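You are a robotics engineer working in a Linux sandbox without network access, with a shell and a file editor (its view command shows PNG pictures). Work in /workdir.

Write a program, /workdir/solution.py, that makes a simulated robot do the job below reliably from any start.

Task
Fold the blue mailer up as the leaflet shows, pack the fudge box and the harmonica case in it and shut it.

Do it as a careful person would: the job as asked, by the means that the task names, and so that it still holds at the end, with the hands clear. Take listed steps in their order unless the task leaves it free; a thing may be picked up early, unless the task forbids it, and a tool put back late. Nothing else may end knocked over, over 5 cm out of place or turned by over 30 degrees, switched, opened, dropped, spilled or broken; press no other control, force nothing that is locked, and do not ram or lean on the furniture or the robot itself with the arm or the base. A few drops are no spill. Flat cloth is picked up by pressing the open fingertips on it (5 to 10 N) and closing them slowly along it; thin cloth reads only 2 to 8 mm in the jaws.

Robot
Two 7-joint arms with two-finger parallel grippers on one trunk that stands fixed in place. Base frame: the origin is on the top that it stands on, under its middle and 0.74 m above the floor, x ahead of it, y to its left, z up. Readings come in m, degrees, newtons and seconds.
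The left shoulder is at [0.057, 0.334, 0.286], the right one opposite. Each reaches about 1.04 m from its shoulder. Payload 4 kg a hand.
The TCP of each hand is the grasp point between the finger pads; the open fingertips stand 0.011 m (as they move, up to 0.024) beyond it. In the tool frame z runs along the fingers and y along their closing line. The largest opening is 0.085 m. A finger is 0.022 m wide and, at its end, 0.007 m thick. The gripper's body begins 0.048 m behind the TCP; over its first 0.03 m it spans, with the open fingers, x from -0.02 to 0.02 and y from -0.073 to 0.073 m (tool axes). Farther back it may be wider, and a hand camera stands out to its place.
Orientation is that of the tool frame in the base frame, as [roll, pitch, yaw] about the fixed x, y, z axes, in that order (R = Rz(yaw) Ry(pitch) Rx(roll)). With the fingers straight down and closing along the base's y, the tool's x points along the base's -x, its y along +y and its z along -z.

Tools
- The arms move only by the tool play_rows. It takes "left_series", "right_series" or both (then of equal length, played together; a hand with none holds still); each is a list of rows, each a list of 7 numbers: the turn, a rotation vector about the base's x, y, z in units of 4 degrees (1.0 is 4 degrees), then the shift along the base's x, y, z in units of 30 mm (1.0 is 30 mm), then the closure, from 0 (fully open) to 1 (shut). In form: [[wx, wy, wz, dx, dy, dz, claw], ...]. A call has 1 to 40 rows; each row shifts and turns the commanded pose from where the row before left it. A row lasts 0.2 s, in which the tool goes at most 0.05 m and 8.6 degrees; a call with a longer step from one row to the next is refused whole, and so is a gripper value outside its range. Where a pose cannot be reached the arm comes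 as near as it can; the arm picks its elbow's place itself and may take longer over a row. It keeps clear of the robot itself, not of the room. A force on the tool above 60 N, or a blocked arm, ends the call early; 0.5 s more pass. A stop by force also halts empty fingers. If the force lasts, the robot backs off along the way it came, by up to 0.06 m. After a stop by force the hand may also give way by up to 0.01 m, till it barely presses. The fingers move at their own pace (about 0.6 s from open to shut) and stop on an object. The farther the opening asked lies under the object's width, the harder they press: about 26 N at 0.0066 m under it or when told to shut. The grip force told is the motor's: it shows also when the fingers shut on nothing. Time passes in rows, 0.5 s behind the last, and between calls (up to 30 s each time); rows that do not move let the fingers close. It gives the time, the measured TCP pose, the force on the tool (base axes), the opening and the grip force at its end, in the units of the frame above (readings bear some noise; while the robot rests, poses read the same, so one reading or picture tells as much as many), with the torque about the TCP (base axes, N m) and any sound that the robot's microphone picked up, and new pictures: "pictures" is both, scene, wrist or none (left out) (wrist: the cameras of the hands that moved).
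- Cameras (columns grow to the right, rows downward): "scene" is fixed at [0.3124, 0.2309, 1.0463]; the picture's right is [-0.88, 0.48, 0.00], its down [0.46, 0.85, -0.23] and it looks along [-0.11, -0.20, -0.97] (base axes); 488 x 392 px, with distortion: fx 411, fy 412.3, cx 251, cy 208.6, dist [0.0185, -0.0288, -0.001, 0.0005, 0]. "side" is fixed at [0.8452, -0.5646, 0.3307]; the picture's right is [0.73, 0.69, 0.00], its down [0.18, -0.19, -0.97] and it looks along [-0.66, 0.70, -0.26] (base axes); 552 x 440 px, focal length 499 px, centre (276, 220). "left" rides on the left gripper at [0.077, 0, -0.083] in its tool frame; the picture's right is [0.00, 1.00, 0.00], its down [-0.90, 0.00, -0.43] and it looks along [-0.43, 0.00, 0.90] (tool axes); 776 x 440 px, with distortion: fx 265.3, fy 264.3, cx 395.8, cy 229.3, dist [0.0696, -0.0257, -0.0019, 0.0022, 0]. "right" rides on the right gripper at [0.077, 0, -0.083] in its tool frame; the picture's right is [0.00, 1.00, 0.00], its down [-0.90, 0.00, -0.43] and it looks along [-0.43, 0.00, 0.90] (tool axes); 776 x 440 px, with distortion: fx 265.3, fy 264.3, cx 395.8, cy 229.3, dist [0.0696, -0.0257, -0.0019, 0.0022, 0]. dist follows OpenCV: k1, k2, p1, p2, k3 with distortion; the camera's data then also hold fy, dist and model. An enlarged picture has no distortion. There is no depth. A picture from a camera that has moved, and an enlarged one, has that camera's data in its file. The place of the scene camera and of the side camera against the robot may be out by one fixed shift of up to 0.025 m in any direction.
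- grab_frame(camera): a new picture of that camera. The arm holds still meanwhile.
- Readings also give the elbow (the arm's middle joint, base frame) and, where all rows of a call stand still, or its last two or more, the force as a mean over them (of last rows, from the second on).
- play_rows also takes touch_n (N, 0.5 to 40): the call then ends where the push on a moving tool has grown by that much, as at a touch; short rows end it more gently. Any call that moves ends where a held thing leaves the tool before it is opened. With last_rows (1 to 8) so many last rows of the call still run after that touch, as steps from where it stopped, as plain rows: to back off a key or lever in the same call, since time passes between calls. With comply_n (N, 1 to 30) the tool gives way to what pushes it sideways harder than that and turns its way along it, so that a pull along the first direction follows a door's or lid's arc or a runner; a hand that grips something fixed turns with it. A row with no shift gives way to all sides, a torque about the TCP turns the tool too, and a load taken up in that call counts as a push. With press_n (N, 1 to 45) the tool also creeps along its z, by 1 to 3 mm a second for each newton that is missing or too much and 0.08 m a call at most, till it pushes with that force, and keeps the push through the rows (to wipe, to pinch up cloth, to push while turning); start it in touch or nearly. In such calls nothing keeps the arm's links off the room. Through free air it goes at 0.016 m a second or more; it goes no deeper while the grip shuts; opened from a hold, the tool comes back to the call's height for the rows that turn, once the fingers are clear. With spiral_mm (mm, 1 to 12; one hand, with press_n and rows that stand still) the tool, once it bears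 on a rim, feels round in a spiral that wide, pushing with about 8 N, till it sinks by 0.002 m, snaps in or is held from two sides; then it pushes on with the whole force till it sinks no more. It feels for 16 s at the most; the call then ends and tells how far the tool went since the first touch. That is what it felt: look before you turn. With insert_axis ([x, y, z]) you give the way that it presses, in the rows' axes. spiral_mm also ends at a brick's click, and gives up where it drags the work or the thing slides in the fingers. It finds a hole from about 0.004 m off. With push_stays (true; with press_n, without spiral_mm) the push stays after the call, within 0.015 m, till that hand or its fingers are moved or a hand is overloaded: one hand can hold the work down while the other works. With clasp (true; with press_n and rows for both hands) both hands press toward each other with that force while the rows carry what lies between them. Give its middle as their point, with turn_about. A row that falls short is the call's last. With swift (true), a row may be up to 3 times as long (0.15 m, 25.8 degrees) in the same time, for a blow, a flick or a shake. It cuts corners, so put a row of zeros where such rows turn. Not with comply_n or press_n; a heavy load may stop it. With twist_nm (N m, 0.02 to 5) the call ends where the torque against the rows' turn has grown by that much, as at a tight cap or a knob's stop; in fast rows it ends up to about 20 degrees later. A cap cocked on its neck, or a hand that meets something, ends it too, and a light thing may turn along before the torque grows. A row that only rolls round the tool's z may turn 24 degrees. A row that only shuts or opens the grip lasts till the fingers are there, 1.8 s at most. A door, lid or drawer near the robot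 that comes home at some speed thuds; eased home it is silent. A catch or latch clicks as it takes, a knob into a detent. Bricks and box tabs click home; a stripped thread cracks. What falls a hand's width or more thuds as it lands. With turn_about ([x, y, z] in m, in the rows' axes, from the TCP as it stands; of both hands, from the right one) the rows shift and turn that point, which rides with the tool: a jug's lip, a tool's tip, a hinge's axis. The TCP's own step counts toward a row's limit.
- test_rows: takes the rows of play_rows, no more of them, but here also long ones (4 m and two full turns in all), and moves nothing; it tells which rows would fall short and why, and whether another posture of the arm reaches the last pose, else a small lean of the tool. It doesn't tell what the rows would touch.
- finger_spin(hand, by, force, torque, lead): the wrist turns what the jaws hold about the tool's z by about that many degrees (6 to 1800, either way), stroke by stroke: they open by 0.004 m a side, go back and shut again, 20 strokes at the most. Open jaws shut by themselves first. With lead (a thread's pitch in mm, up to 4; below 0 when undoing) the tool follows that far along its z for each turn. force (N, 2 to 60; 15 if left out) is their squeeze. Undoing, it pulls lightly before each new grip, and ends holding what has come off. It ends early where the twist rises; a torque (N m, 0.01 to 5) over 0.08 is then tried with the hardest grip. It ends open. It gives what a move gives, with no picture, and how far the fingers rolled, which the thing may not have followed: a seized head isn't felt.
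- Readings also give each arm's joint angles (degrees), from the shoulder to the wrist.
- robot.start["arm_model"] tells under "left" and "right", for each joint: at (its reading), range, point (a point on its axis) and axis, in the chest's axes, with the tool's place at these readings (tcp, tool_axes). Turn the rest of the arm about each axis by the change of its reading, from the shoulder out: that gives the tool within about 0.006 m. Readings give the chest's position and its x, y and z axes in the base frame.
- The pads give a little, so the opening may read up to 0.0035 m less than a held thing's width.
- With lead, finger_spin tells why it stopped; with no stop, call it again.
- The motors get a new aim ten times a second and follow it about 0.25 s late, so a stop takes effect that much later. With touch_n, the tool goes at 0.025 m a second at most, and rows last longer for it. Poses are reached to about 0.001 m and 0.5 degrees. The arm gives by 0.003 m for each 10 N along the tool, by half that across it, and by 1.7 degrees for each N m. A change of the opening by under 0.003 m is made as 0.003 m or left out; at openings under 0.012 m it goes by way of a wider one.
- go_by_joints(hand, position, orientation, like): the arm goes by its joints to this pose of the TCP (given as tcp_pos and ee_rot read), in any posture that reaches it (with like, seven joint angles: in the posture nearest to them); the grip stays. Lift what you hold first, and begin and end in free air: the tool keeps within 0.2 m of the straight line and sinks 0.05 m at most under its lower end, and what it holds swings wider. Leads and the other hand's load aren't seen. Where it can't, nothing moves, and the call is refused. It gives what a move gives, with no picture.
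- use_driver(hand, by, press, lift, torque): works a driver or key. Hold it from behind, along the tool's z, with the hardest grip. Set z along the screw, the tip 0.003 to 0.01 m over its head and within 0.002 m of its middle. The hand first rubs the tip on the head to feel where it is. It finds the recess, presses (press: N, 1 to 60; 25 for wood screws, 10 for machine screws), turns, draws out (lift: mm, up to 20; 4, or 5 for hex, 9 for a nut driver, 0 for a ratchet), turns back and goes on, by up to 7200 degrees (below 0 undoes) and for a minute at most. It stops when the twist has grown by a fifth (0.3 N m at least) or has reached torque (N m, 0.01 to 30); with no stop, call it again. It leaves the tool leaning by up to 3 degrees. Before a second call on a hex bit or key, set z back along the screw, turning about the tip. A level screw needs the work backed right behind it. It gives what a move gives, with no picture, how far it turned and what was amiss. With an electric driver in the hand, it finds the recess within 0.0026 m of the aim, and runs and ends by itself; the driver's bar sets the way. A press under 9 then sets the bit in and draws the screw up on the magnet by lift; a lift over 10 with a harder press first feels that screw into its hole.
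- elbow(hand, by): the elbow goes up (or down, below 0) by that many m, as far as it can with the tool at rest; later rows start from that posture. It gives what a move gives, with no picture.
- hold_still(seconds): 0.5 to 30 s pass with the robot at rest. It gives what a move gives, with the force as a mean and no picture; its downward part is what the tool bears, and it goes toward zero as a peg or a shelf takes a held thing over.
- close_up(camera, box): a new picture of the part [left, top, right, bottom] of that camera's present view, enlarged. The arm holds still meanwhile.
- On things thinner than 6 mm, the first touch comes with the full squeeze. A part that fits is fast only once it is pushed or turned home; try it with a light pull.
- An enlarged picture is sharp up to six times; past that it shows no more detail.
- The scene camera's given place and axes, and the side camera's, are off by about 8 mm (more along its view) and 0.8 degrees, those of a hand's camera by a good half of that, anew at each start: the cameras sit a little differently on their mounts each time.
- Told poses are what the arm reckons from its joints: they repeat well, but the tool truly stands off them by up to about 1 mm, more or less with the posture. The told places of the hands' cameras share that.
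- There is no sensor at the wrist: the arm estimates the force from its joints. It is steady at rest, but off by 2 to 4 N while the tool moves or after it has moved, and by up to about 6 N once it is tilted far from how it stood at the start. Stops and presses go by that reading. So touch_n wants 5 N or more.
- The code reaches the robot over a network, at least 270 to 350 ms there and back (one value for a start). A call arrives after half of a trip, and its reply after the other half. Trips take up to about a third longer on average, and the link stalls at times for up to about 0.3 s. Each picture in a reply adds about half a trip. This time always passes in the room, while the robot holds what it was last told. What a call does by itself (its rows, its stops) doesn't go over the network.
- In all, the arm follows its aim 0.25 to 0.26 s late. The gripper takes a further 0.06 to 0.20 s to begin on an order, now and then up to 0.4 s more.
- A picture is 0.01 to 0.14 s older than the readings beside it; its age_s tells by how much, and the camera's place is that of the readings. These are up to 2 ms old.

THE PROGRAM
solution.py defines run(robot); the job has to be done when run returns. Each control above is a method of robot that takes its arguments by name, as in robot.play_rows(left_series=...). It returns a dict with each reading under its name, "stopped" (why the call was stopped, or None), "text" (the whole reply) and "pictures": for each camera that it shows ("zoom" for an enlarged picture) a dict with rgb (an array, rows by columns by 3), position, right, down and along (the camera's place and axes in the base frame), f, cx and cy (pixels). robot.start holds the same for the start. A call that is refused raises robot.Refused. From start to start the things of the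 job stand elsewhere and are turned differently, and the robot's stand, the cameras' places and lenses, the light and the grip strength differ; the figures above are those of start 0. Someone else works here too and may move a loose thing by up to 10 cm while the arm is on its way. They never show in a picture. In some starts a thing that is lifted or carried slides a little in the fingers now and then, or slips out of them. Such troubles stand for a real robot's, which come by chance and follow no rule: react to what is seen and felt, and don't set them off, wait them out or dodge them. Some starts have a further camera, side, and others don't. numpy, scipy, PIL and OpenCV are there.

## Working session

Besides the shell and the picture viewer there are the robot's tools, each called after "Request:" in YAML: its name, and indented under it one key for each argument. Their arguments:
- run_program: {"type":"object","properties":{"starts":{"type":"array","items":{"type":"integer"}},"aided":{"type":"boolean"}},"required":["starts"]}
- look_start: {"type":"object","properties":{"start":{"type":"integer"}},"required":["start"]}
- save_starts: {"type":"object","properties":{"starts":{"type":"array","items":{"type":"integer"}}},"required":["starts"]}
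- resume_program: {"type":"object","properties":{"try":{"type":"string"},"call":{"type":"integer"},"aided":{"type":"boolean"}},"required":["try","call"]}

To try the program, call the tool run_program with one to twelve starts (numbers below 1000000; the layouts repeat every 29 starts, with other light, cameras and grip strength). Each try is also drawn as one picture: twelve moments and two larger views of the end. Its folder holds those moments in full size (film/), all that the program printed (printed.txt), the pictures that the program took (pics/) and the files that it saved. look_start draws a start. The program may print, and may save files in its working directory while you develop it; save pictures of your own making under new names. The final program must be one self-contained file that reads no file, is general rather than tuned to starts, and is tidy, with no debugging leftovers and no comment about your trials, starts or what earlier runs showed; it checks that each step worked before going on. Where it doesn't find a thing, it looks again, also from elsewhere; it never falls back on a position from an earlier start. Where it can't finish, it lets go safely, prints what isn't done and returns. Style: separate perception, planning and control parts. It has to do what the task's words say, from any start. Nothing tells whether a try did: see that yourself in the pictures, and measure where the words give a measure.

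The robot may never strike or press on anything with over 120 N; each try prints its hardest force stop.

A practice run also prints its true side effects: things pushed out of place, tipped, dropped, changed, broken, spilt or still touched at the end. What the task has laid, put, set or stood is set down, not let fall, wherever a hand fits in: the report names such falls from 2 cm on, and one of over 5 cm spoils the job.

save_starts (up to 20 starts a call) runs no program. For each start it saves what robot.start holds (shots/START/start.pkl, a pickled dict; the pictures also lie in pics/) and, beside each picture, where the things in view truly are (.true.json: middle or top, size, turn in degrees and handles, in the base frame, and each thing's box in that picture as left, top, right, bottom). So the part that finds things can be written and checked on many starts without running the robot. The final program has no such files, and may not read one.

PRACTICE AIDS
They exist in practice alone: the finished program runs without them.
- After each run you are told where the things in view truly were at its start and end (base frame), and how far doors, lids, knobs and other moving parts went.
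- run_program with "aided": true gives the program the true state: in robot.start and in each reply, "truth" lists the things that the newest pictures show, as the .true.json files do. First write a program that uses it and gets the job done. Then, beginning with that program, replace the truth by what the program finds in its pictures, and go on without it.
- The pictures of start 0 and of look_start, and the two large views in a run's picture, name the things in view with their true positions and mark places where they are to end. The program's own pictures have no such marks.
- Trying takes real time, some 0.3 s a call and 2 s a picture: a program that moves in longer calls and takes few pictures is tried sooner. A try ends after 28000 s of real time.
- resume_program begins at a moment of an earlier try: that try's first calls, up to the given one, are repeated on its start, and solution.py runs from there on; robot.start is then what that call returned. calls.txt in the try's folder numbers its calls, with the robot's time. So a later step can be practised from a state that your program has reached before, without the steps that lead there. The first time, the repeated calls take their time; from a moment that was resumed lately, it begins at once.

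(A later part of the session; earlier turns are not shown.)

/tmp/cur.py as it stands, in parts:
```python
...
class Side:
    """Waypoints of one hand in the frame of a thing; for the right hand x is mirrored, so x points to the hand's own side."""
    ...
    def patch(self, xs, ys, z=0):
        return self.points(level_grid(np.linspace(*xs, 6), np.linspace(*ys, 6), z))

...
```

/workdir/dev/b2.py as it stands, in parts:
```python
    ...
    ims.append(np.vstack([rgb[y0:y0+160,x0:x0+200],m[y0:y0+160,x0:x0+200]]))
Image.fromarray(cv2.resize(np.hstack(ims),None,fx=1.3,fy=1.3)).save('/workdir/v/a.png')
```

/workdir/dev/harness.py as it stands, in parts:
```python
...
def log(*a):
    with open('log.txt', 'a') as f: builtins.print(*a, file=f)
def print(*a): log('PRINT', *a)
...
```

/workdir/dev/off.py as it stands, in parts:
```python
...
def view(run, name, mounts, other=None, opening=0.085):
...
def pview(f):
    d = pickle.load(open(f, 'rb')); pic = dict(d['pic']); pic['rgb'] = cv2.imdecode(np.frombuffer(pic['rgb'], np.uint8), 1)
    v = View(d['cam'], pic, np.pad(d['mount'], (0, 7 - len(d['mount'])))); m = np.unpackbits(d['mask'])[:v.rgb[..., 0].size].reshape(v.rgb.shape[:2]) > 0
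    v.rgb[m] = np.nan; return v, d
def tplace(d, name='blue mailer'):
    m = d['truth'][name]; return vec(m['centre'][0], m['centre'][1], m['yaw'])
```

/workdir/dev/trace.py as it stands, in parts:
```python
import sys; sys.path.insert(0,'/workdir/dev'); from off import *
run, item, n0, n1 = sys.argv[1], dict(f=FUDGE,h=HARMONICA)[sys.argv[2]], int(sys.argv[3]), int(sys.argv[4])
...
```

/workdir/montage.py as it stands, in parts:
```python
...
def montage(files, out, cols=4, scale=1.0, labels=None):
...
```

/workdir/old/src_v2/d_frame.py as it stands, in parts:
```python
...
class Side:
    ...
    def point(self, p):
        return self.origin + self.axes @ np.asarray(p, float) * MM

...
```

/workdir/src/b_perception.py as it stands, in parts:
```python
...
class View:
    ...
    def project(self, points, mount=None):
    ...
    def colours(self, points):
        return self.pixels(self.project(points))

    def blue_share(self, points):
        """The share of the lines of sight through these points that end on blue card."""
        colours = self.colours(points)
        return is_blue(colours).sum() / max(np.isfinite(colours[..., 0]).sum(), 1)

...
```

```bash
cd /workdir; cat src/[a-e]*.py > solution.py; grep -n "DRAW\|PRINT\|^== " runs/100_start449/log.txt | head -12 | cut -c1-150; echo; sed -n '/^== 2 /,/^== 4 /p' runs/100_start449/log.txt | cut -c1-170 | tail -22; echo ======; grep -n "DRAW\|PRINT\|^== \|fudge v" runs/100_start450/log.txt | cut -c1-170; sed -n '/^== 6 /,$p' runs/100_start450/log.txt | cut -c1-200 | head -60
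```

```text
1:== 0 laying the blank ready #0 t=0
43:== 1 lifting the front wall #35 t=107
47:== 2 creasing the back wall #39 t=127
57:   DRAW 1
65:== 3 standing the back wall up #51 t=169
70:== 4 standing the front wall up #56 t=196
77:== 5 turning in the left ears #62 t=223
85:== 6 turning in the right ears #71 t=266
95:== 7 rolling in the left side wall #83 t=320
108:== 8 rolling in the right side wall #98 t=391
118:== 9 turning in the left lid wing #110 t=445
128:== 10 turning in the right lid wing #121 t=482

  #41 t=136 R l[-2,2,3]w3.2 r[0,0,0]w85.2 M=289,10,2/89/0 
   #42 MOVED blue mailer [0.289, 0.01, 0.002]/89 -> [0.272, 0.011, 0.002]/90/0
  #42 t=137 LR l[1,2,2]w2.8 r[-2,1,0]w0.0 M=272,11,2/90/0 
  #43 t=139 R l[1,2,0]w2.8 r[-1,-2,27]w0.0 M=271,10,2/90/0 
   #44 MOVED blue mailer [0.271, 0.01, 0.002]/90 -> [0.21, 0.011, 0.055]/91/97
   #45 MOVED blue mailer [0.21, 0.011, 0.055]/91 -> [0.248, 0.011, 0.045]/91/53
  #45 t=150 L l[0,4,2]w3.2 r[-1,-2,29]w0.0 M=248,11,45/91/53 BW=53 FW=37
  #46 t=154 R l[-1,1,-1]w2.8 r[0,0,0]w0.0 M=247,10,45/90/53 
   DRAW 1
   #47 MOVED blue mailer [0.247, 0.01, 0.045]/90 -> [0.271, 0.011, 0.002]/90/0
  #47 t=159 L l[0,1,6]w2.8 r[0,0,-1]w0.0 M=271,11,2/90/0 BW=45 FW=79
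  #48 t=164 R l[1,2,5]w2.8 r[-3,-1,31]w0.0 M=271,10,2/90/0 
  #49 t=167 L l[0,4,1]w50.4 r[-3,-1,31]w0.0 M=271,11,2/90/0 FW=30
  #51 view19 left M=271,11,2/90/0 
     fit (271.0,11.0,90.0) share 1.00 err(0.0,-0.0,0.0)
     bare the lid: blue 0.00 seen 1.00
== 3 standing the back wall up #51 t=169
  #54 t=194 L l[1,1,-1]w0.0 r[-1,-2,31]w0.0 M=276,10,2/89/0 BW=81
  #56 view20 left M=276,10,2/89/0 
     fit (276.2,10.5,88.8) share 1.00 err(0.2,0.5,-0.2)
     bare the back wall: blue 0.00 seen 1.00
== 4 standing the front wall up #56 t=196
======
1:== 0 laying the blank ready #0 t=0
13:     fudge v3:0.15 (182.1,-385.8,166.0) err(1.1,-0.8,1.0)
14:     fudge v6:0.21 (182.1,-386.7,165.0) err(1.1,-1.7,0.0)
17:     fudge v7:0.14 (182.1,-385.8,166.0) err(1.1,-0.8,1.0)
22:     fudge v12:0.18 (182.1,-386.7,165.0) err(1.1,-1.7,0.0)
25:     fudge v14:0.32 (199.6,-385.4,166.0) err(18.6,-0.4,1.0)
43:PRINT Trouble in laying the blank ready: stopped in row 6 (right hand): the held thing left the tool
61:     fudge v23:0.14 (181.9,-386.7,166.0) err(0.9,-1.7,1.0)
62:     fudge v24:0.11 (181.4,-384.5,167.0) err(0.4,0.5,2.0)
63:     fudge v26:0.22 (182.1,-385.8,165.0) err(1.1,-0.8,0.0)
66:     fudge v27:0.14 (181.9,-386.7,166.0) err(0.9,-1.7,1.0)
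71:     fudge v32:0.18 (182.1,-385.8,165.0) err(1.1,-0.8,0.0)
74:     fudge v34:0.32 (199.6,-385.4,166.0) err(18.6,-0.4,1.0)
117:== 1 lifting the front wall #117 t=341
121:== 2 creasing the back wall #121 t=361
130:   DRAW 1
138:== 3 standing the back wall up #133 t=403
144:== 4 standing the front wall up #138 t=432
151:== 5 turning in the left ears #144 t=458
159:== 6 turning in the right ears #153 t=501
169:== 7 rolling in the left side wall #165 t=554
175:PRINT Trouble in rolling in the left side wall: the back wall has not stayed up
192:PRINT Trouble in rolling in the left side wall: the back wall has not stayed up
209:PRINT Trouble in rolling in the left side wall: the back wall has not stayed up
226:PRINT Trouble in rolling in the left side wall: the back wall has not stayed up
230:PRINT Not done: rolling in the left side wall, rolling in the right side wall, turning in the left lid wing, turning in the right lid wing, creasing the tuck, packing
231:== end #237 t=756 M=290,5,2/85/0 BW=74 LBE=86 LFE=84 RBE=89 RFE=84 TF=-5 {'fudge box': [0.181, -0.385, 0.011], 'harmonica case': [0.266, 0.319, 0.011]}
== 6 turning in the right ears #153 t=501
  #154 t=507 L l[-3,0,31]w62.8 r[-4,1,24]w61.6 M=285,10,2/86/0 
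  #156 t=511 R l[-5,0,32]w62.8 r[1,1,-2]w84.8 M=285,10,2/86/0 
  #158 view55 right M=285,10,2/86/0 
     fit (284.5,9.7,86.0) share 0.92 err(-0.5,-0.3,-0.0)
  #163 t=552 R l[-3,-1,32]w63.2 r[-1,2,-2]w0.0 M=286,10,2/86/0 LBE=86 LFE=84
  #165 view56 right M=286,10,2/86/0 
     fit (286.1,9.5,85.9) share 0.98 err(0.1,-0.5,-0.1)
     bare the front ear: blue 0.00 seen 1.00
     bare the back ear: blue 0.00 seen 1.00
== 7 rolling in the left side wall #165 t=554
  #167 t=572 R l[-3,0,32]w63.2 r[-1,0,16]w2.8 M=286,10,2/86/0 BW=84 FW=91 LBE=90 LFE=90
  #169 t=575 L l[1,-1,-2]w85.2 r[0,1,20]w2.8 M=286,10,2/86/0 
  #171 view57 left M=286,10,2/86/0 
     fit (286.4,8.9,86.0) share 1.00 err(0.4,-1.1,-0.0)
     bare the back wall: blue 0.92 seen 1.00
PRINT Trouble in rolling in the left side wall: the back wall has not stayed up
  #172 t=581 R l[1,0,-1]w85.2 r[0,1,0]w28.0 M=286,9,2/86/0 BW=74 FW=84 LBE=86 LFE=84
   #173 test_rows: every row is in reach
   #176 test_rows: every row is in reach
  #179 view58 left M=286,9,2/86/0 
  #180 view59 right M=286,9,2/86/0 
     fit (285.9,9.2,86.0) share 0.50 err(-0.1,0.2,-0.0)
  #182 view60 left M=286,9,2/86/0 
     fit (286.1,8.5,85.9) share 1.00 err(0.1,-0.5,-0.1)
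  #183 t=607 L l[-3,0,29]w61.6 r[0,3,-2]w85.2 M=286,9,2/86/0 
  #185 view61 right M=286,9,2/86/0 
     fit (285.3,9.3,86.1) share 0.94 err(-0.7,0.3,0.1)
  #187 t=626 R l[-3,0,29]w62.8 r[-4,1,25]w3.2 M=287,9,2/86/0 BW=79 FW=87 LBE=91 LFE=91
  #189 t=630 L l[1,-1,1]w84.8 r[1,2,24]w2.8 M=288,9,2/86/0 
  #191 view62 left M=288,9,2/86/0 
     fit (287.7,8.6,85.8) share 1.00 err(-0.3,-0.4,-0.2)
     bare the back wall: blue 1.00 seen 1.00
PRINT Trouble in rolling in the left side wall: the back wall has not stayed up
  #192 t=636 R l[1,-1,0]w84.8 r[1,1,-1]w28.0 M=288,9,2/86/0 BW=74 FW=84 LBE=86 LFE=84
   #193 test_rows: every row is in reach
   #196 test_rows: every row is in reach
  #199 view63 left M=288,9,2/86/0 
  #200 view64 right M=288,9,2/86/0 
     fit (287.6,8.2,85.8) share 0.50 err(-0.4,-0.8,-0.2)
  #202 view65 left M=288,9,2/86/0 
     fit (287.6,7.9,85.8) share 1.00 err(-0.4,-1.1,-0.2)
  #203 t=662 L l[-4,1,28]w62.0 r[1,1,-2]w85.2 M=288,9,2/86/0 
  #205 view66 right M=288,9,2/86/0 
     fit (287.4,8.7,85.8) share 0.90 err(-0.6,-0.3,-0.2)
  #207 t=682 R l[-2,0,30]w62.4 r[-2,0,25]w2.8 M=289,8,2/86/0 BW=80 FW=87 LBE=90 LFE=90
  #209 t=686 L l[0,0,-2]w85.2 r[1,-1,21]w2.8 M=289,8,2/86/0 
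  #211 view67 left M=289,8,2/86/0 
     fit (288.7,7.6,85.9) share 1.00 err(-0.3,-0.4,-0.1)
     bare the back wall: blue 1.00 seen 1.00
PRINT Trouble in rolling in the left side wall: the back wall has not stayed up
  #212 t=691 R l[0,0,-1]w85.2 r[0,3,0]w28.0 M=289,8,2/86/0 BW=75 FW=84 LBE=86 LFE=84
   #213 test_rows: every row is in reach
   #216 test_rows: every row is in reach
  #219 view68 left M=289,8,2/86/0 
  #220 view69 right M=289,8,2/86/0 
     fit (289.0,7.6,85.8) share 0.50 err(-0.0,-0.4,-0.2)
  #222 view70 left M=289,8,2/86/0 
     fit (289.2,7.1,85.7) share 0.96 err(0.2,-0.9,-0.3)
  #223 t=716 L l[-4,0,27]w62.4 r[1,3,-1]w85.2 M=289,8,2/86/0 
```

View /workdir/runs/100_start450/film.png

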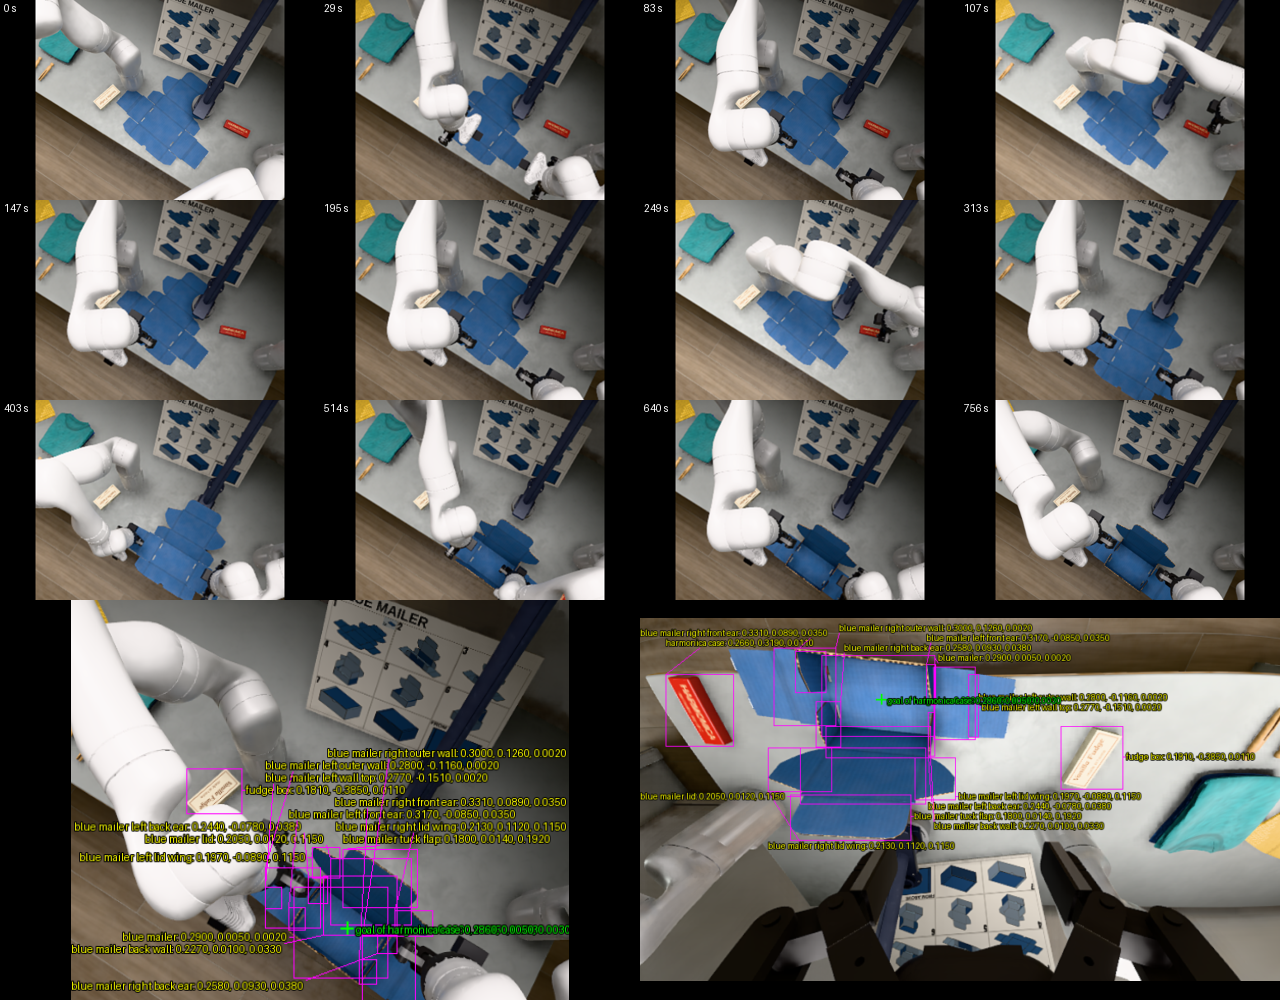

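```bash
cd /workdir && sed -n '/^== 2 /,/^== 6 /p' runs/100_start450/log.txt | cut -c1-150 | grep -v "view\|MOVED\|fit "; echo; sed -n '/^== 5 /,/^== 8 /p' runs/100_start449/log.txt | cut -c1-150 | grep -v "view\|MOVED\|fit "; grep -n "def hold_ears" -A24 src/c_planning.py; for r in runs/098_*; do echo $r; sed -n '/^== 7 /,/^== 8 /p' $r/log.txt | grep -v "view\|MOVED\|fit " | sed -n 2,5p | cut -c1-150; done
```

```text
== 2 creasing the back wall #121 t=361
  #122 t=368 L l[-2,-1,2]w3.2 r[-2,-2,22]w85.6 M=274,13,2/90/0 FW=81
  #123 t=370 R l[1,-1,3]w2.8 r[-1,3,-4]w85.2 M=275,14,2/90/0 
  #124 t=371 LR l[1,1,4]w2.8 r[2,2,0]w0.0 M=269,12,2/90/0 
  #125 t=373 R l[2,0,4]w2.8 r[-1,0,26]w0.0 M=269,12,2/90/0 
  #127 t=384 L l[1,2,0]w3.2 r[-1,0,26]w0.0 M=246,13,46/91/54 BW=53 FW=36
  #128 t=388 R l[0,0,-1]w2.8 r[-2,2,-2]w0.0 M=244,12,45/90/54 
   DRAW 1
  #129 t=393 L l[0,0,3]w2.8 r[-2,2,-1]w0.0 M=268,12,2/90/0 BW=35 FW=79
  #130 t=398 R l[2,0,5]w2.8 r[0,1,26]w0.0 M=268,12,2/90/0 
  #131 t=401 L l[2,0,-2]w50.4 r[0,1,25]w0.0 M=268,12,2/90/0 FW=29
     bare the lid: blue 0.00 seen 1.00
== 3 standing the back wall up #133 t=403
  #136 t=429 L l[1,0,0]w0.0 r[2,-2,24]w0.0 M=285,10,2/86/0 BW=74 TF=-5
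     bare the back wall: blue 0.06 seen 1.00
== 4 standing the front wall up #138 t=432
  #139 t=435 R l[-1,-1,-2]w85.2 r[0,0,0]w85.2 M=285,10,2/86/0 
  #140 t=439 R l[-1,-1,-2]w85.2 r[-6,1,25]w61.6 M=285,10,2/86/0 
  #142 t=455 L l[1,-1,0]w0.0 r[-6,1,25]w61.6 M=285,10,2/86/0 FW=83 LFE=-9 RFE=-9
     bare the front wall: blue 0.00 seen 1.00
== 5 turning in the left ears #144 t=458
  #151 t=499 L l[2,0,-1]w0.0 r[-4,1,24]w61.6 M=285,10,2/86/0 BW=68 RBE=89 RFE=84
     bare the front ear: blue 0.00 seen 1.00
     bare the back ear: blue 0.00 seen 1.00
== 6 turning in the right ears #153 t=501

== 5 turning in the left ears #62 t=223
  #69 t=264 L l[0,0,-1]w0.0 r[-4,-1,28]w62.8 M=276,10,2/89/0 BW=74 RBE=88 RFE=86
     bare the front ear: blue 0.00 seen 1.00
     bare the back ear: blue 0.00 seen 1.00
== 6 turning in the right ears #71 t=266
  #72 t=272 L l[-4,4,30]w63.2 r[-4,-1,27]w62.8 M=276,10,2/89/0 
  #74 t=276 R l[-3,1,30]w63.6 r[0,-1,-1]w85.2 M=276,10,2/89/0 
  #81 t=318 R l[-3,1,30]w63.6 r[0,0,1]w0.0 M=277,10,2/89/0 LBE=86 LFE=85
     bare the front ear: blue 0.00 seen 1.00
     bare the back ear: blue 0.00 seen 1.00
== 7 rolling in the left side wall #83 t=320
  #85 t=337 R l[-3,0,29]w63.6 r[-1,-1,20]w3.2 M=277,10,2/89/0 BW=89 FW=88 LBE=90 LFE=90
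  #87 t=341 L l[-1,0,-2]w85.2 r[2,0,25]w3.2 M=277,10,2/89/0 
     bare the back wall: blue 0.00 seen 1.00
     bare the front wall: blue 0.00 seen 1.00
  #91 t=361 L l[-2,-2,-1]w3.2 r[2,-3,23]w3.2 M=277,9,2/89/0 RIW=72 ROW=7 RWT=10
  #95 t=383 L l[-1,-4,12]w15.2 r[0,-2,23]w2.8 M=277,9,2/89/0 RFE=90 RIW=124 ROW=90 RWT=49
  #96 t=385 L l[0,-1,14]w9.2 r[1,-2,23]w2.8 M=277,9,2/89/0 RIW=122 RWT=58
   #97 play_rows: heard: click, click
  #97 t=388 L l[-3,1,25]w13.2 r[1,-2,24]w2.8 M=277,9,2/89/0 RIW=88 RWT=92
  #98 t=391 L l[-3,-1,19]w9.6 r[1,-2,23]w2.8 M=277,9,2/89/0 
== 8 rolling in the right side wall #98 t=391
207:def hold_ears(side):
208-    """Draws each ear in, clear of the other one, which sets its wall upright; then pinches both and bears down."""
209-    def at(y, z, opening, x=85.5, forward=12, **pace):
210-        return side.at((x, y, z), forward=forward, opening=opening, **pace)
211-
212-    def both(z, opening, **pace):
213-        return at(6, z, opening, forward=22, **pace)
214-
215-    grip, draw = dict(speed=100, pause=0.8), dict(speed=40, pause=0.8)
216-    back = [at(25, 110, 50, 90), at(25, 28, 50, 90), at(25, 28, 0, **grip), at(19, 13, 0, **draw), at(19, 13, 40, 88, **grip)]
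217-    front = [at(-17, 28, 40, 88, speed=100), at(-17, 28, 0, **grip), at(-10, 13, 0, **draw), at(-10, 13, 40, 88, **grip)]
218-    pinch = [both(12, 40, speed=60, pause=0.6), both(12, 0, **grip), both(-3, 0, speed=40)]
219-    return Hold(back + front + pinch, [both(8, 0, pause=0.6), both(8, 30, **grip), both(108, 30)], CARD)
220-
221-
222-def hold_side_wall(side):
223-    def at(y, z, opening, **pace):
224-        return side.at((85, y, z), forward=24, opening=opening, **pace)
225-
226-    return Hold([side.at((110, -60, 130), forward=24, opening=35), at(-28, 85, 35), at(-8, 44, 35, speed=80),
227-                 at(-8, 44, 0, speed=60, pause=0.6), at(-8, 39, 0, speed=30)],
228-                [at(-8, 43, 0), at(-8, 43, 35, speed=80, pause=0.6), at(-30, 90, 35), side.at((140, -70, 140), forward=25), waiting(side)],
229-                3 * CARD)
230-
231-
runs/098_start422
     bare the back wall: blue 0.00 seen 1.00
     bare the front wall: blue 0.00 seen 1.00
   #126 play_rows: heard: click, click
RANGE 7 l q1[36,60] q2[3,48] q3[7,21] q5[-30,-1] q7[-129,-2] r q1[25,30] q2[36,44] q3[-19,-15] q5[-2,1] q7[-44,-38]
runs/098_start423
     bare the back wall: blue 0.00 seen 1.00
     bare the front wall: blue 0.00 seen 1.00
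   #112 play_rows: heard: click, click
RANGE 7 l q1[29,52] q2[4,48] q3[1,13] q5[-24,-1] q7[-126,-8] r q1[42,48] q2[35,42] q3[7,12] q5[-26,-23] q7[-21,-16]
runs/098_start438
     bare the back wall: blue 0.00 seen 1.00
     bare the front wall: blue 0.00 seen 1.00
   #145 play_rows: heard: click, click
RANGE 7 l q1[37,64] q2[4,48] q3[11,25] q5[-31,-2] q7[-127,1] r q1[35,41] q2[35,42] q3[-3,1] q5[-17,-14] q7[-30,-24]
runs/098_start456
     bare the back wall: blue 0.00 seen 1.00
     bare the front wall: blue 0.00 seen 1.00
   #146 play_rows: heard: click, click
RANGE 7 l q1[23,49] q2[-2,45] q3[-18,12] q5[-26,-0] q7[-141,-18] r q1[30,37] q2[33,41] q3[-19,-14] q5[-7,-3] q7[-47,-40]
runs/098_start485
     bare the back wall: blue 0.00 seen 1.00
     bare the front wall: blue 0.00 seen 1.00
   #142 play_rows: heard: click, click
RANGE 7 l q1[18,44] q2[-3,45] q3[-25,6] q5[-20,-1] q7[-141,-23] r q1[22,28] q2[35,44] q3[-31,-27] q5[8,11] q7[-61,-55]
```

```bash
cd /workdir && cat > /tmp/pv.py <<'E'
import sys; sys.path.insert(0,'/workdir/dev')
from off import *
from PIL import ImageDraw
ims=[]
def add(f):
    v,d=pview(f); im=Image.fromarray(np.ascontiguousarray(v.picture['rgb'])); D=ImageDraw.Draw(im)
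    side=Side(tplace(d),'left')
    for P in (side.patch((112, 124), (73, 77), 120),side.patch((45, 75), (-65, -62), 60)):
        for u,w in v.project(P).reshape(-1,2): D.point((u,w),fill='red')
    ims.append(im.crop((130,90,640,440)))
for k in (56,57,62): add(f'/workdir/runs/100_start450/view{k:03d}.pkl')
L=open('/workdir/runs/100_start449/log.txt').read().split('== 7 ')[1]
import re; k=int(re.search(r'view(\d+) left',L).group(1)); add(f'/workdir/runs/100_start449/view{k:03d}.pkl')
montage(ims,'/workdir/v/a.png',2,1.3)
E
python3 /tmp/pv.py
```

```text
(no output)
```

View /workdir/v/a.png

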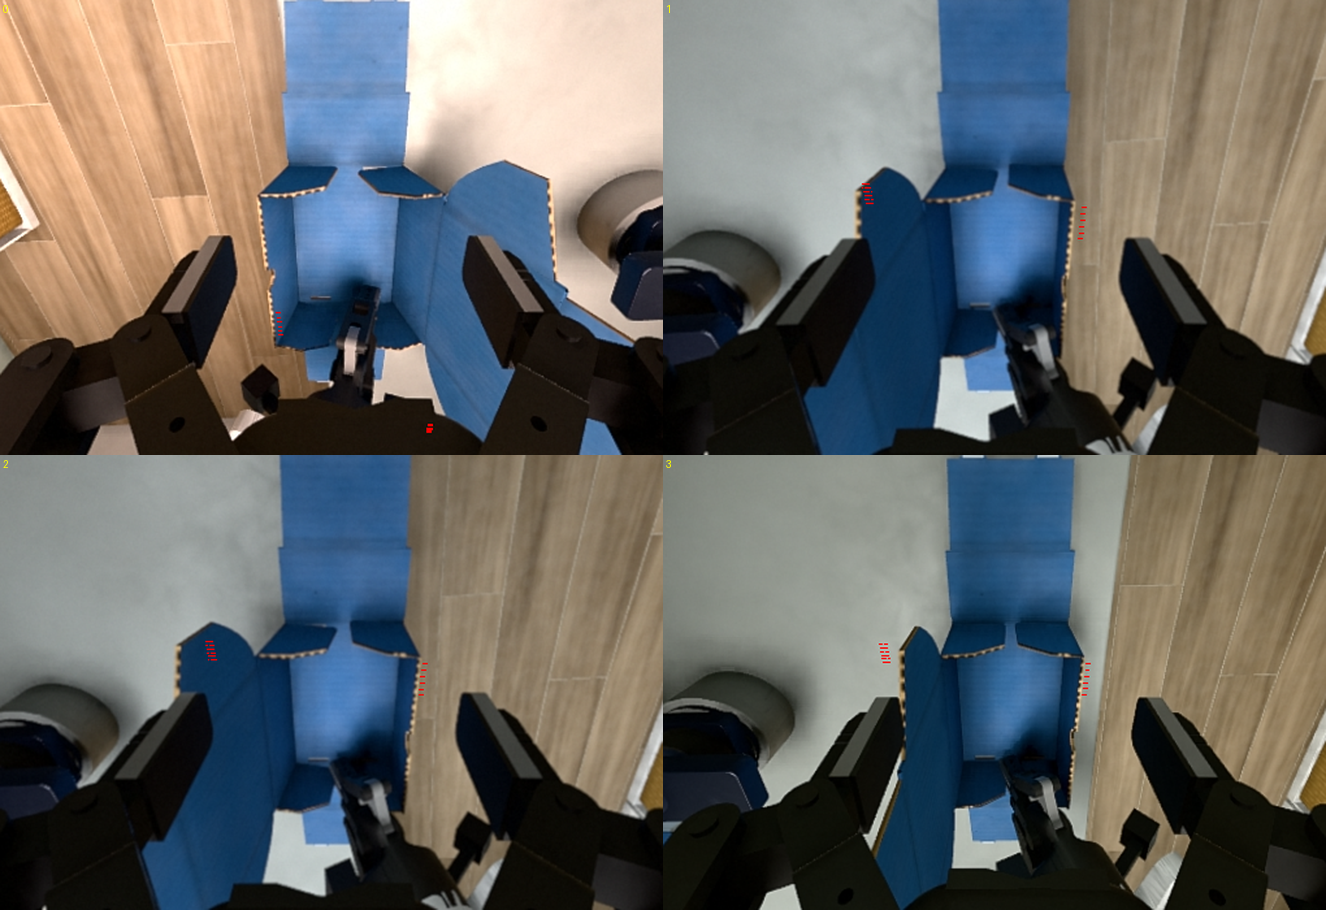

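```bash
cd /workdir; for f in $(ls -d runs/0[5-9]*/log.txt | tail -400); do a=$(sed -n '/^== 2 /,/^== 4 /p' $f | grep -o "view[0-9]* left M=.*" | cut -d' ' -f3- | tr '\n' '|'); b=$(sed -n '/^== 2 /,/^== 4 /p' $f | grep -o " [LR] l.*M=.*BW=.*" | sed 's/.*M=/M=/' | tr '\n' '|'); [ -n "$a" ] && echo "$(echo $f | cut -d/ -f2) L$(( $(echo $f | sed 's/.*start\([0-9]*\).*/\1/') % 29 )) $a $b"; done | cut -c1-210 | tail -42
cat > /tmp/pv.py <<'E'
import sys; sys.path.insert(0,'/workdir/dev')
from off import *
import re
ims=[]
for run in ('100_start450','100_start449'):
    L=open(f'/workdir/runs/{run}/log.txt').read().split('== 2 ')[1]
    for k in re.findall(r'view(\d+) left',L)[:2]:
        v,d=pview(f'/workdir/runs/{run}/view{int(k):03d}.pkl'); ims.append(Image.fromarray(np.ascontiguousarray(v.picture['rgb'])).crop((0,90,560,440)))
        print(run,k,{n:round(t['now'],1) for n,t in d['truth'].items() if 'now' in t and abs(t['now'])>1})
montage(ims,'/workdir/v/a.png',2,1.2)
E
python3 /tmp/pv.py
```

```text
061_start102 L15 M=268,11,2/90/0 |M=268,11,2/90/0 RBE=-6| M=245,12,46/90/54 BW=53 FW=36|M=267,11,2/89/0 BW=46 FW=79|M=268,11,2/90/0 BW=82 LBE=-6|
061_start104 L17 M=272,11,2/90/0 |M=274,10,2/89/0 RBE=-8| M=249,13,45/91/53 BW=53 FW=36|M=271,11,2/90/0 BW=46 FW=80|M=274,10,2/89/0 BW=83 LBE=-8|
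061_start107 L20 M=267,11,2/90/0 |M=269,11,2/90/0 RBE=-5| M=250,12,43/91/50 BW=50 FW=43|M=241,11,42/90/47 BW=47|M=267,11,2/90/0 BW=42 FW=78|M=269,11,2/90/0 BW=82 LBE=-5|
061_start110 L23 M=271,11,2/90/0 |M=271,11,2/90/0 RBE=-7| M=248,13,45/91/53 BW=53 FW=37|M=270,11,2/90/0 BW=46 FW=79|M=271,11,2/90/0 BW=83 LBE=-7|
061_start87 L0 M=271,11,2/90/0 |M=271,11,2/90/0 RBE=-7| M=248,12,46/90/54 BW=53 FW=36|M=271,11,2/90/0 BW=45 FW=80|M=271,11,2/90/0 BW=83 LBE=-7|
061_start88 L1 M=271,11,2/90/0 |M=272,11,2/90/0 RBE=-8| M=249,13,46/91/54 BW=53 FW=36|M=271,11,2/90/0 BW=46 FW=80|M=272,11,2/90/0 BW=83 LBE=-8|
061_start94 L7 M=269,12,2/90/0 |M=269,12,2/90/0 RBE=-5| M=246,12,46/91/54 BW=54 FW=36|M=268,12,2/90/0 BW=46 FW=80|M=269,12,2/90/0 BW=82 LBE=-5|
061_start96 L9 M=269,12,2/90/0 |M=270,12,2/90/0 RBE=-7| M=247,12,46/90/54 BW=54 FW=36|M=269,12,1/90/0 BW=46 FW=79|M=270,12,2/90/0 BW=83 LBE=-7|
061_start99 L12 M=272,10,2/90/0 |M=273,10,2/90/0 RBE=-8| M=250,11,46/91/54 BW=54 FW=36|M=272,11,2/90/0 BW=46 FW=79|M=273,10,2/90/0 BW=83 LBE=-8|
065_start101 L14 M=270,11,2/90/0 |M=273,11,2/89/0 | M=247,13,46/91/54 BW=54 FW=36|M=270,11,2/90/0 BW=46 FW=79|M=273,11,2/89/0 BW=81|
065_start111 L24 M=270,11,2/90/0 |M=276,10,2/89/0 | M=248,12,46/91/54 BW=53 FW=36|M=269,11,2/90/0 BW=46 FW=79|M=276,10,2/89/0 BW=81|
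065_start113 L26 M=270,10,2/90/0 |M=273,10,2/89/0 RBE=-4| M=247,10,46/91/54 BW=53 FW=36|M=269,10,2/90/0 BW=46 FW=80|M=273,10,2/89/0 BW=82 LBE=-4|
065_start114 L27 M=270,12,2/90/0 |M=275,12,2/89/0 RBE=-3| M=248,12,46/90/54 BW=54 FW=36|M=270,12,2/90/0 BW=46 FW=80|M=275,12,2/89/0 BW=82 LBE=-3|
065_start115 L28 M=272,13,2/90/0 |M=277,12,2/89/0 | M=250,14,45/90/53 BW=53 FW=37|M=272,13,2/90/0 BW=46 FW=79|M=277,12,2/89/0 BW=81|
065_start66 L8 M=270,11,2/90/0 |M=273,11,2/89/0 RBE=-3| M=247,12,46/90/54 BW=54 FW=36|M=270,11,2/90/0 BW=45 FW=80|M=273,11,2/89/0 BW=81 LBE=-3|
065_start68 L10 M=270,11,2/90/0 |M=274,11,2/89/0 | M=246,12,46/90/54 BW=54 FW=36|M=269,12,2/90/0 BW=46 FW=80|M=274,11,2/89/0 BW=81|
065_start69 L11 M=272,11,2/90/0 |M=277,11,2/89/0 RBE=-3| M=250,12,46/91/54 BW=53 FW=37|M=271,12,2/90/0 BW=45 FW=79|M=277,11,2/89/0 BW=81 LBE=-3|
065_start90 L3 M=269,8,2/90/0 |M=272,8,2/89/0 | M=245,8,49/90/55 BW=53 FW=34 lid=2|M=268,8,3/90/2 BW=44 FW=78|M=272,8,2/89/0 BW=81|
065_start92 L5 M=269,11,2/90/0 |M=272,11,2/89/0 RBE=-3| M=246,12,46/91/54 BW=54 FW=35|M=268,11,2/90/0 BW=46 FW=80|M=272,11,2/89/0 BW=81 LBE=-3|
066_start118 L2 M=255,11,2/90/0 |M=258,10,2/89/0 RBE=-6| M=232,12,46/91/54 BW=54 FW=36|M=255,11,2/90/0 BW=46 FW=79|M=258,10,2/89/0 BW=82 LBE=-6|
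066_start120 L4 M=441,87,-659/64/155 |M=441,87,-659/64/155 |M=441,87,-659/64/155 | M=282,12,46/90/54 BW=53 FW=36|M=380,12,9/90/8 BW=45 FW=140 LFE=-5 RFE=-6|
066_start128 L12 M=252,11,2/90/0 |M=255,11,2/89/0 | M=230,12,46/91/54 BW=53 FW=36|M=253,11,2/90/0 BW=45 FW=79|M=255,11,2/89/0 BW=81|
066_start132 L16 M=313,73,-697/80/49 |M=313,73,-697/80/49 |M=313,73,-697/80/49 | M=281,12,46/90/54 BW=54 FW=36|M=380,11,7/90/7 BW=45 FW=143 LFE=-8 RFE=-8|
068_start50 L21 M=203,11,2/90/0 |M=203,11,2/90/0 RBE=-5| M=235,13,46/90/54 BW=53 FW=36|M=203,11,2/90/0 BW=49 FW=79|M=203,11,2/90/0 BW=82 LBE=-5|
069_start13 L13 M=270,10,2/90/0 |M=273,10,2/89/0 RBE=-3| M=247,11,46/91/54 BW=54 FW=36|M=270,10,2/90/0 BW=45 FW=79|M=273,10,2/89/0 BW=81 LBE=-3|
069_start16 L16 M=270,12,2/90/0 |M=273,12,2/89/0 RBE=-4| M=247,13,46/91/54 BW=54 FW=36|M=269,12,2/90/0 BW=45 FW=80|M=273,12,2/89/0 BW=82 LBE=-4|
069_start18 L18 M=272,12,2/90/0 |M=275,12,2/89/0 | M=248,12,46/90/54 BW=54 FW=36|M=272,12,2/90/0 BW=45 FW=80|M=275,12,2/89/0 BW=81|
069_start19 L19 M=270,11,2/90/0 |M=273,11,2/89/0 RBE=-3| M=247,11,46/90/54 BW=54 FW=36|M=270,11,2/90/0 BW=45 FW=79|M=273,11,2/89/0 BW=81 LBE=-3|
069_start2 L2 M=269,11,2/90/0 |M=272,11,2/89/0 RBE=-4| M=246,12,46/90/55 BW=54 FW=35|M=269,11,2/90/1 BW=46 FW=79|M=272,11,2/89/0 BW=82 LBE=-4|
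069_start21 L21 M=204,11,2/90/0 |M=205,11,2/90/0 RBE=-8| M=237,12,46/90/54 BW=53 FW=36|M=204,11,2/90/0 BW=48 FW=80|M=205,11,2/90/0 BW=83 LBE=-8|
069_start3 L3 M=267,11,2/90/0 |M=269,11,2/89/0 RBE=-3| M=244,12,46/91/55 BW=54 FW=35|M=267,11,2/90/0 BW=46 FW=79|M=269,11,2/89/0 BW=81 LBE=-3|
069_start50 L21 M=202,12,2/90/0 |M=202,12,2/90/0 RBE=-6| M=234,13,46/90/55 BW=54 FW=35|M=202,12,2/90/0 BW=49 FW=79|M=202,12,2/90/0 BW=82 LBE=-6|
069_start6 L6 M=269,11,2/90/0 |M=272,11,2/89/0 RBE=-3| M=246,12,46/91/54 BW=53 FW=36|M=268,11,2/90/0 BW=45 FW=79|M=272,11,2/89/0 BW=81 LBE=-3|
069_start8 L8 M=268,11,2/90/0 |M=271,10,2/89/0 RBE=-3| M=245,11,46/91/54 BW=53 FW=36|M=269,10,2/90/0 BW=45 FW=79|M=271,10,2/89/0 BW=81 LBE=-3|
078_start369 L21 M=205,10,2/90/0 |M=206,10,2/90/0 RBE=-7| M=237,11,46/90/54 BW=53 FW=36|M=204,10,2/90/0 BW=48 FW=80|M=206,10,2/90/0 BW=83 LBE=-7|
078_start398 L21 M=204,9,2/90/0 |M=205,9,2/90/0 RBE=-7| M=236,10,46/90/54 BW=54 FW=36|M=204,9,2/90/0 BW=48 FW=79|M=205,9,2/90/0 BW=82 LBE=-7|
078_start427 L21 M=203,11,2/90/0 |M=204,11,2/90/0 RBE=-5| M=236,12,45/91/54 BW=53 FW=37|M=203,11,2/90/0 BW=48 FW=80|M=204,11,2/90/0 BW=82 LBE=-5|
098_start422 L16 M=268,11,2/90/0 BW=45|M=269,11,2/89/0 LBE=-3 RBE=-3| 
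098_start423 L17 M=271,11,2/90/0 BW=46|M=278,10,2/88/0 | 
098_start438 L3 M=270,11,2/90/0 |M=275,10,2/89/0 LBE=-3 RBE=-3| 
098_start456 L21 M=204,12,2/90/0 |M=205,12,2/90/0 LBE=-7 RBE=-7| 
098_start485 L21 M=202,11,2/90/0 |M=203,11,2/90/0 LBE=-6 RBE=-6| 
100_start450 50 {'front wall': 28.9, 'back wall': 37.1, 'lid': 1.6}
100_start450 51 {'front wall': 28.7, 'back wall': 74.4, 'lid': 1.3, 'tuck flap': -4.8}
100_start449 19 {'front wall': 29.7, 'back wall': 45.2}
100_start449 20 {'front wall': 29.5, 'back wall': 81.0, 'lid': 1.4, 'tuck flap': 1.3}
```

View /workdir/v/a.png

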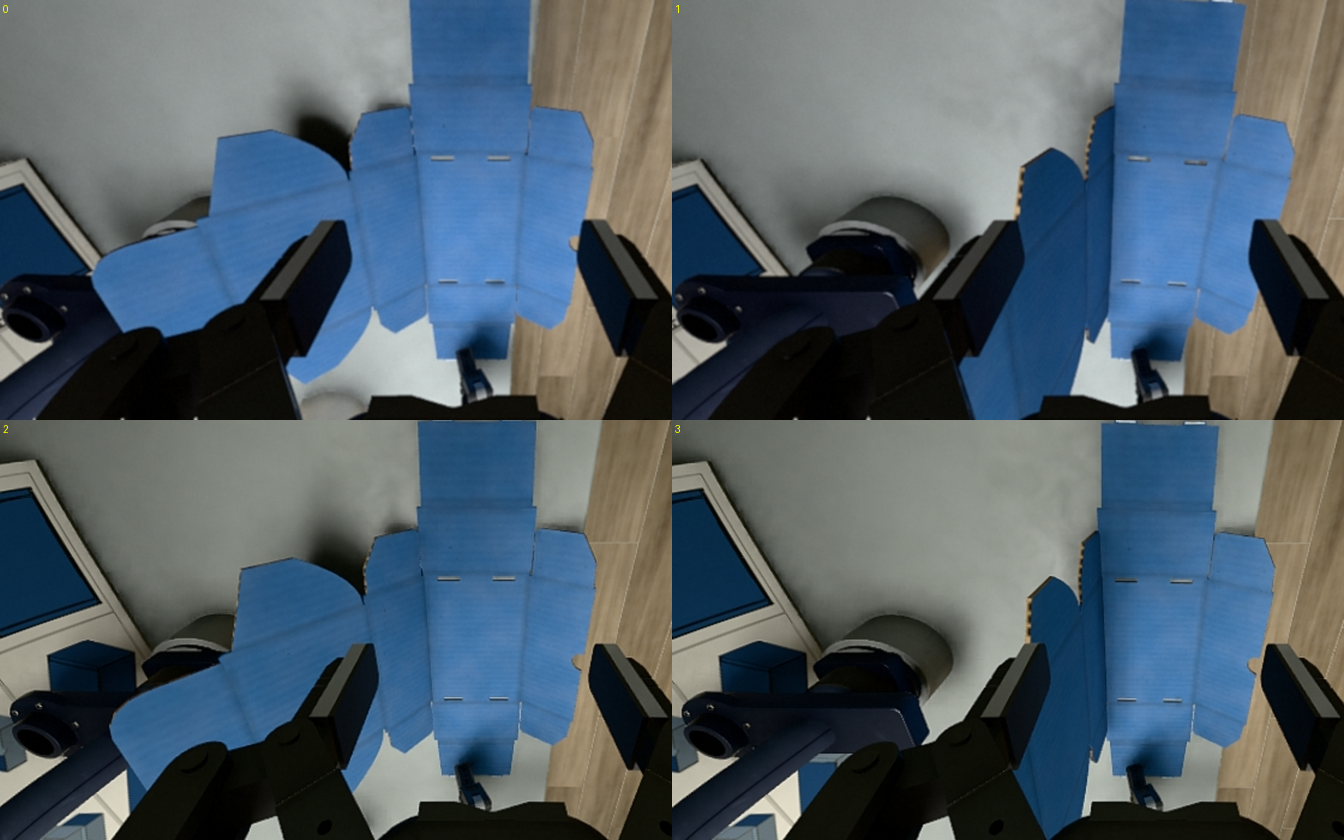

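```bash
cd /workdir && cat > /tmp/pv.py <<'E'
import sys; sys.path.insert(0,'/workdir/dev')
from off import *
import re
for f in sorted(glob.glob('/workdir/runs/100_*/log.txt')+glob.glob('/workdir/runs/098_*/log.txt')+glob.glob('/workdir/runs/078_*/log.txt')+glob.glob('/workdir/runs/069_*/log.txt')):
    L=open(f).read()
    if '== 3 ' not in L: continue
    k=re.findall(r'view(\d+) left',L.split('== 3 ')[1])[0]; p=os.path.dirname(f)+f'/view{int(k):03d}.pkl'
    if not os.path.exists(p): continue
    v,d=pview(p); side=Side(tplace(d),'left')
    print(f[14:27],round(d['truth']['back wall']['now'],1),[round(float(v.blue_share(side.patch((112,124),(y-2,y+2),120))),1) for y in range(76,104,2)], np.isfinite(v.colours(side.patch((112,124),(86,90),120))[...,0]).mean())
print(list(range(76,104,2)))
E
python3 /tmp/pv.py; cat dev/retry.py | head -30
```

```text
069_start13/l 81.3 [1.0, 0.9, 0.8, 0.5, 0.1, 0.0, 0.0, 0.0, 0.0, 0.0, 0.0, 0.0, 0.0, 0.0] 1.0
069_start16/l 81.5 [0.9, 0.8, 0.7, 0.4, 0.2, 0.0, 0.0, 0.0, 0.0, 0.0, 0.0, 0.0, 0.0, 0.0] 1.0
069_start18/l 81.1 [1.0, 1.0, 1.0, 0.9, 0.7, 0.4, 0.1, 0.0, 0.0, 0.0, 0.0, 0.0, 0.0, 0.0] 1.0
069_start19/l 81.3 [1.0, 1.0, 0.9, 0.6, 0.2, 0.0, 0.0, 0.0, 0.0, 0.0, 0.0, 0.0, 0.0, 0.0] 1.0
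069_start2/lo 81.7 [0.9, 0.8, 0.5, 0.2, 0.0, 0.0, 0.0, 0.0, 0.0, 0.0, 0.0, 0.0, 0.0, 0.0] 1.0
069_start21/l 82.9 [0.8, 0.6, 0.3, 0.1, 0.0, 0.0, 0.0, 0.0, 0.0, 0.0, 0.0, 0.0, 0.0, 0.0] 1.0
069_start3/lo 81.4 [1.0, 0.9, 0.8, 0.6, 0.3, 0.1, 0.0, 0.0, 0.0, 0.0, 0.0, 0.0, 0.0, 0.0] 1.0
069_start50/l 82.0 [0.9, 0.7, 0.4, 0.1, 0.0, 0.0, 0.0, 0.0, 0.0, 0.0, 0.0, 0.0, 0.0, 0.0] 1.0
069_start6/lo 81.2 [1.0, 0.9, 0.8, 0.5, 0.3, 0.0, 0.0, 0.0, 0.0, 0.0, 0.0, 0.0, 0.0, 0.0] 1.0
069_start8/lo 81.3 [1.0, 1.0, 0.9, 0.7, 0.2, 0.1, 0.0, 0.0, 0.0, 0.0, 0.0, 0.0, 0.0, 0.0] 1.0
078_start369/ 82.9 [0.7, 0.4, 0.1, 0.0, 0.0, 0.0, 0.0, 0.0, 0.0, 0.0, 0.0, 0.0, 0.0, 0.0] 1.0
078_start398/ 82.4 [0.9, 0.8, 0.4, 0.1, 0.0, 0.0, 0.0, 0.0, 0.0, 0.0, 0.0, 0.0, 0.0, 0.0] 1.0
078_start427/ 82.1 [1.0, 0.9, 0.7, 0.5, 0.2, 0.0, 0.0, 0.0, 0.0, 0.0, 0.0, 0.0, 0.0, 0.0] 1.0
098_start422/ 81.2 [1.0, 0.9, 0.8, 0.6, 0.3, 0.1, 0.0, 0.0, 0.0, 0.0, 0.0, 0.0, 0.0, 0.0] 1.0
098_start423/ 81.2 [1.0, 0.9, 0.8, 0.5, 0.2, 0.0, 0.0, 0.0, 0.0, 0.0, 0.0, 0.0, 0.0, 0.0] 1.0
098_start438/ 81.3 [1.0, 0.9, 0.8, 0.4, 0.1, 0.0, 0.0, 0.0, 0.0, 0.0, 0.0, 0.0, 0.0, 0.0] 1.0
098_start456/ 82.5 [0.8, 0.5, 0.2, 0.0, 0.0, 0.0, 0.0, 0.0, 0.0, 0.0, 0.0, 0.0, 0.0, 0.0] 1.0
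098_start485/ 82.1 [0.9, 0.7, 0.4, 0.1, 0.0, 0.0, 0.0, 0.0, 0.0, 0.0, 0.0, 0.0, 0.0, 0.0] 1.0
100_start449/ 81.0 [1.0, 0.9, 0.7, 0.4, 0.1, 0.0, 0.0, 0.0, 0.0, 0.0, 0.0, 0.0, 0.0, 0.0] 1.0
100_start450/ 74.4 [1.0, 1.0, 1.0, 1.0, 1.0, 1.0, 1.0, 1.0, 1.0, 0.9, 0.6, 0.2, 0.0, 0.0] 1.0
[76, 78, 80, 82, 84, 86, 88, 90, 92, 94, 96, 98, 100, 102]
def run(robot):
    job = DevJob(robot); job.restore(STATE); job.tap.n = P['n']
    job.hands.aim = {h: job.hands.measured(h) for h in HANDS}; job.place = vec(*P['place'])
    job.withdraw(); job.locate_anew()
    P['from'] = P['start']
    try: job.run()
    except Exception:
        import traceback; log(traceback.format_exc())
    log('== end', job.tap.state(True))
```

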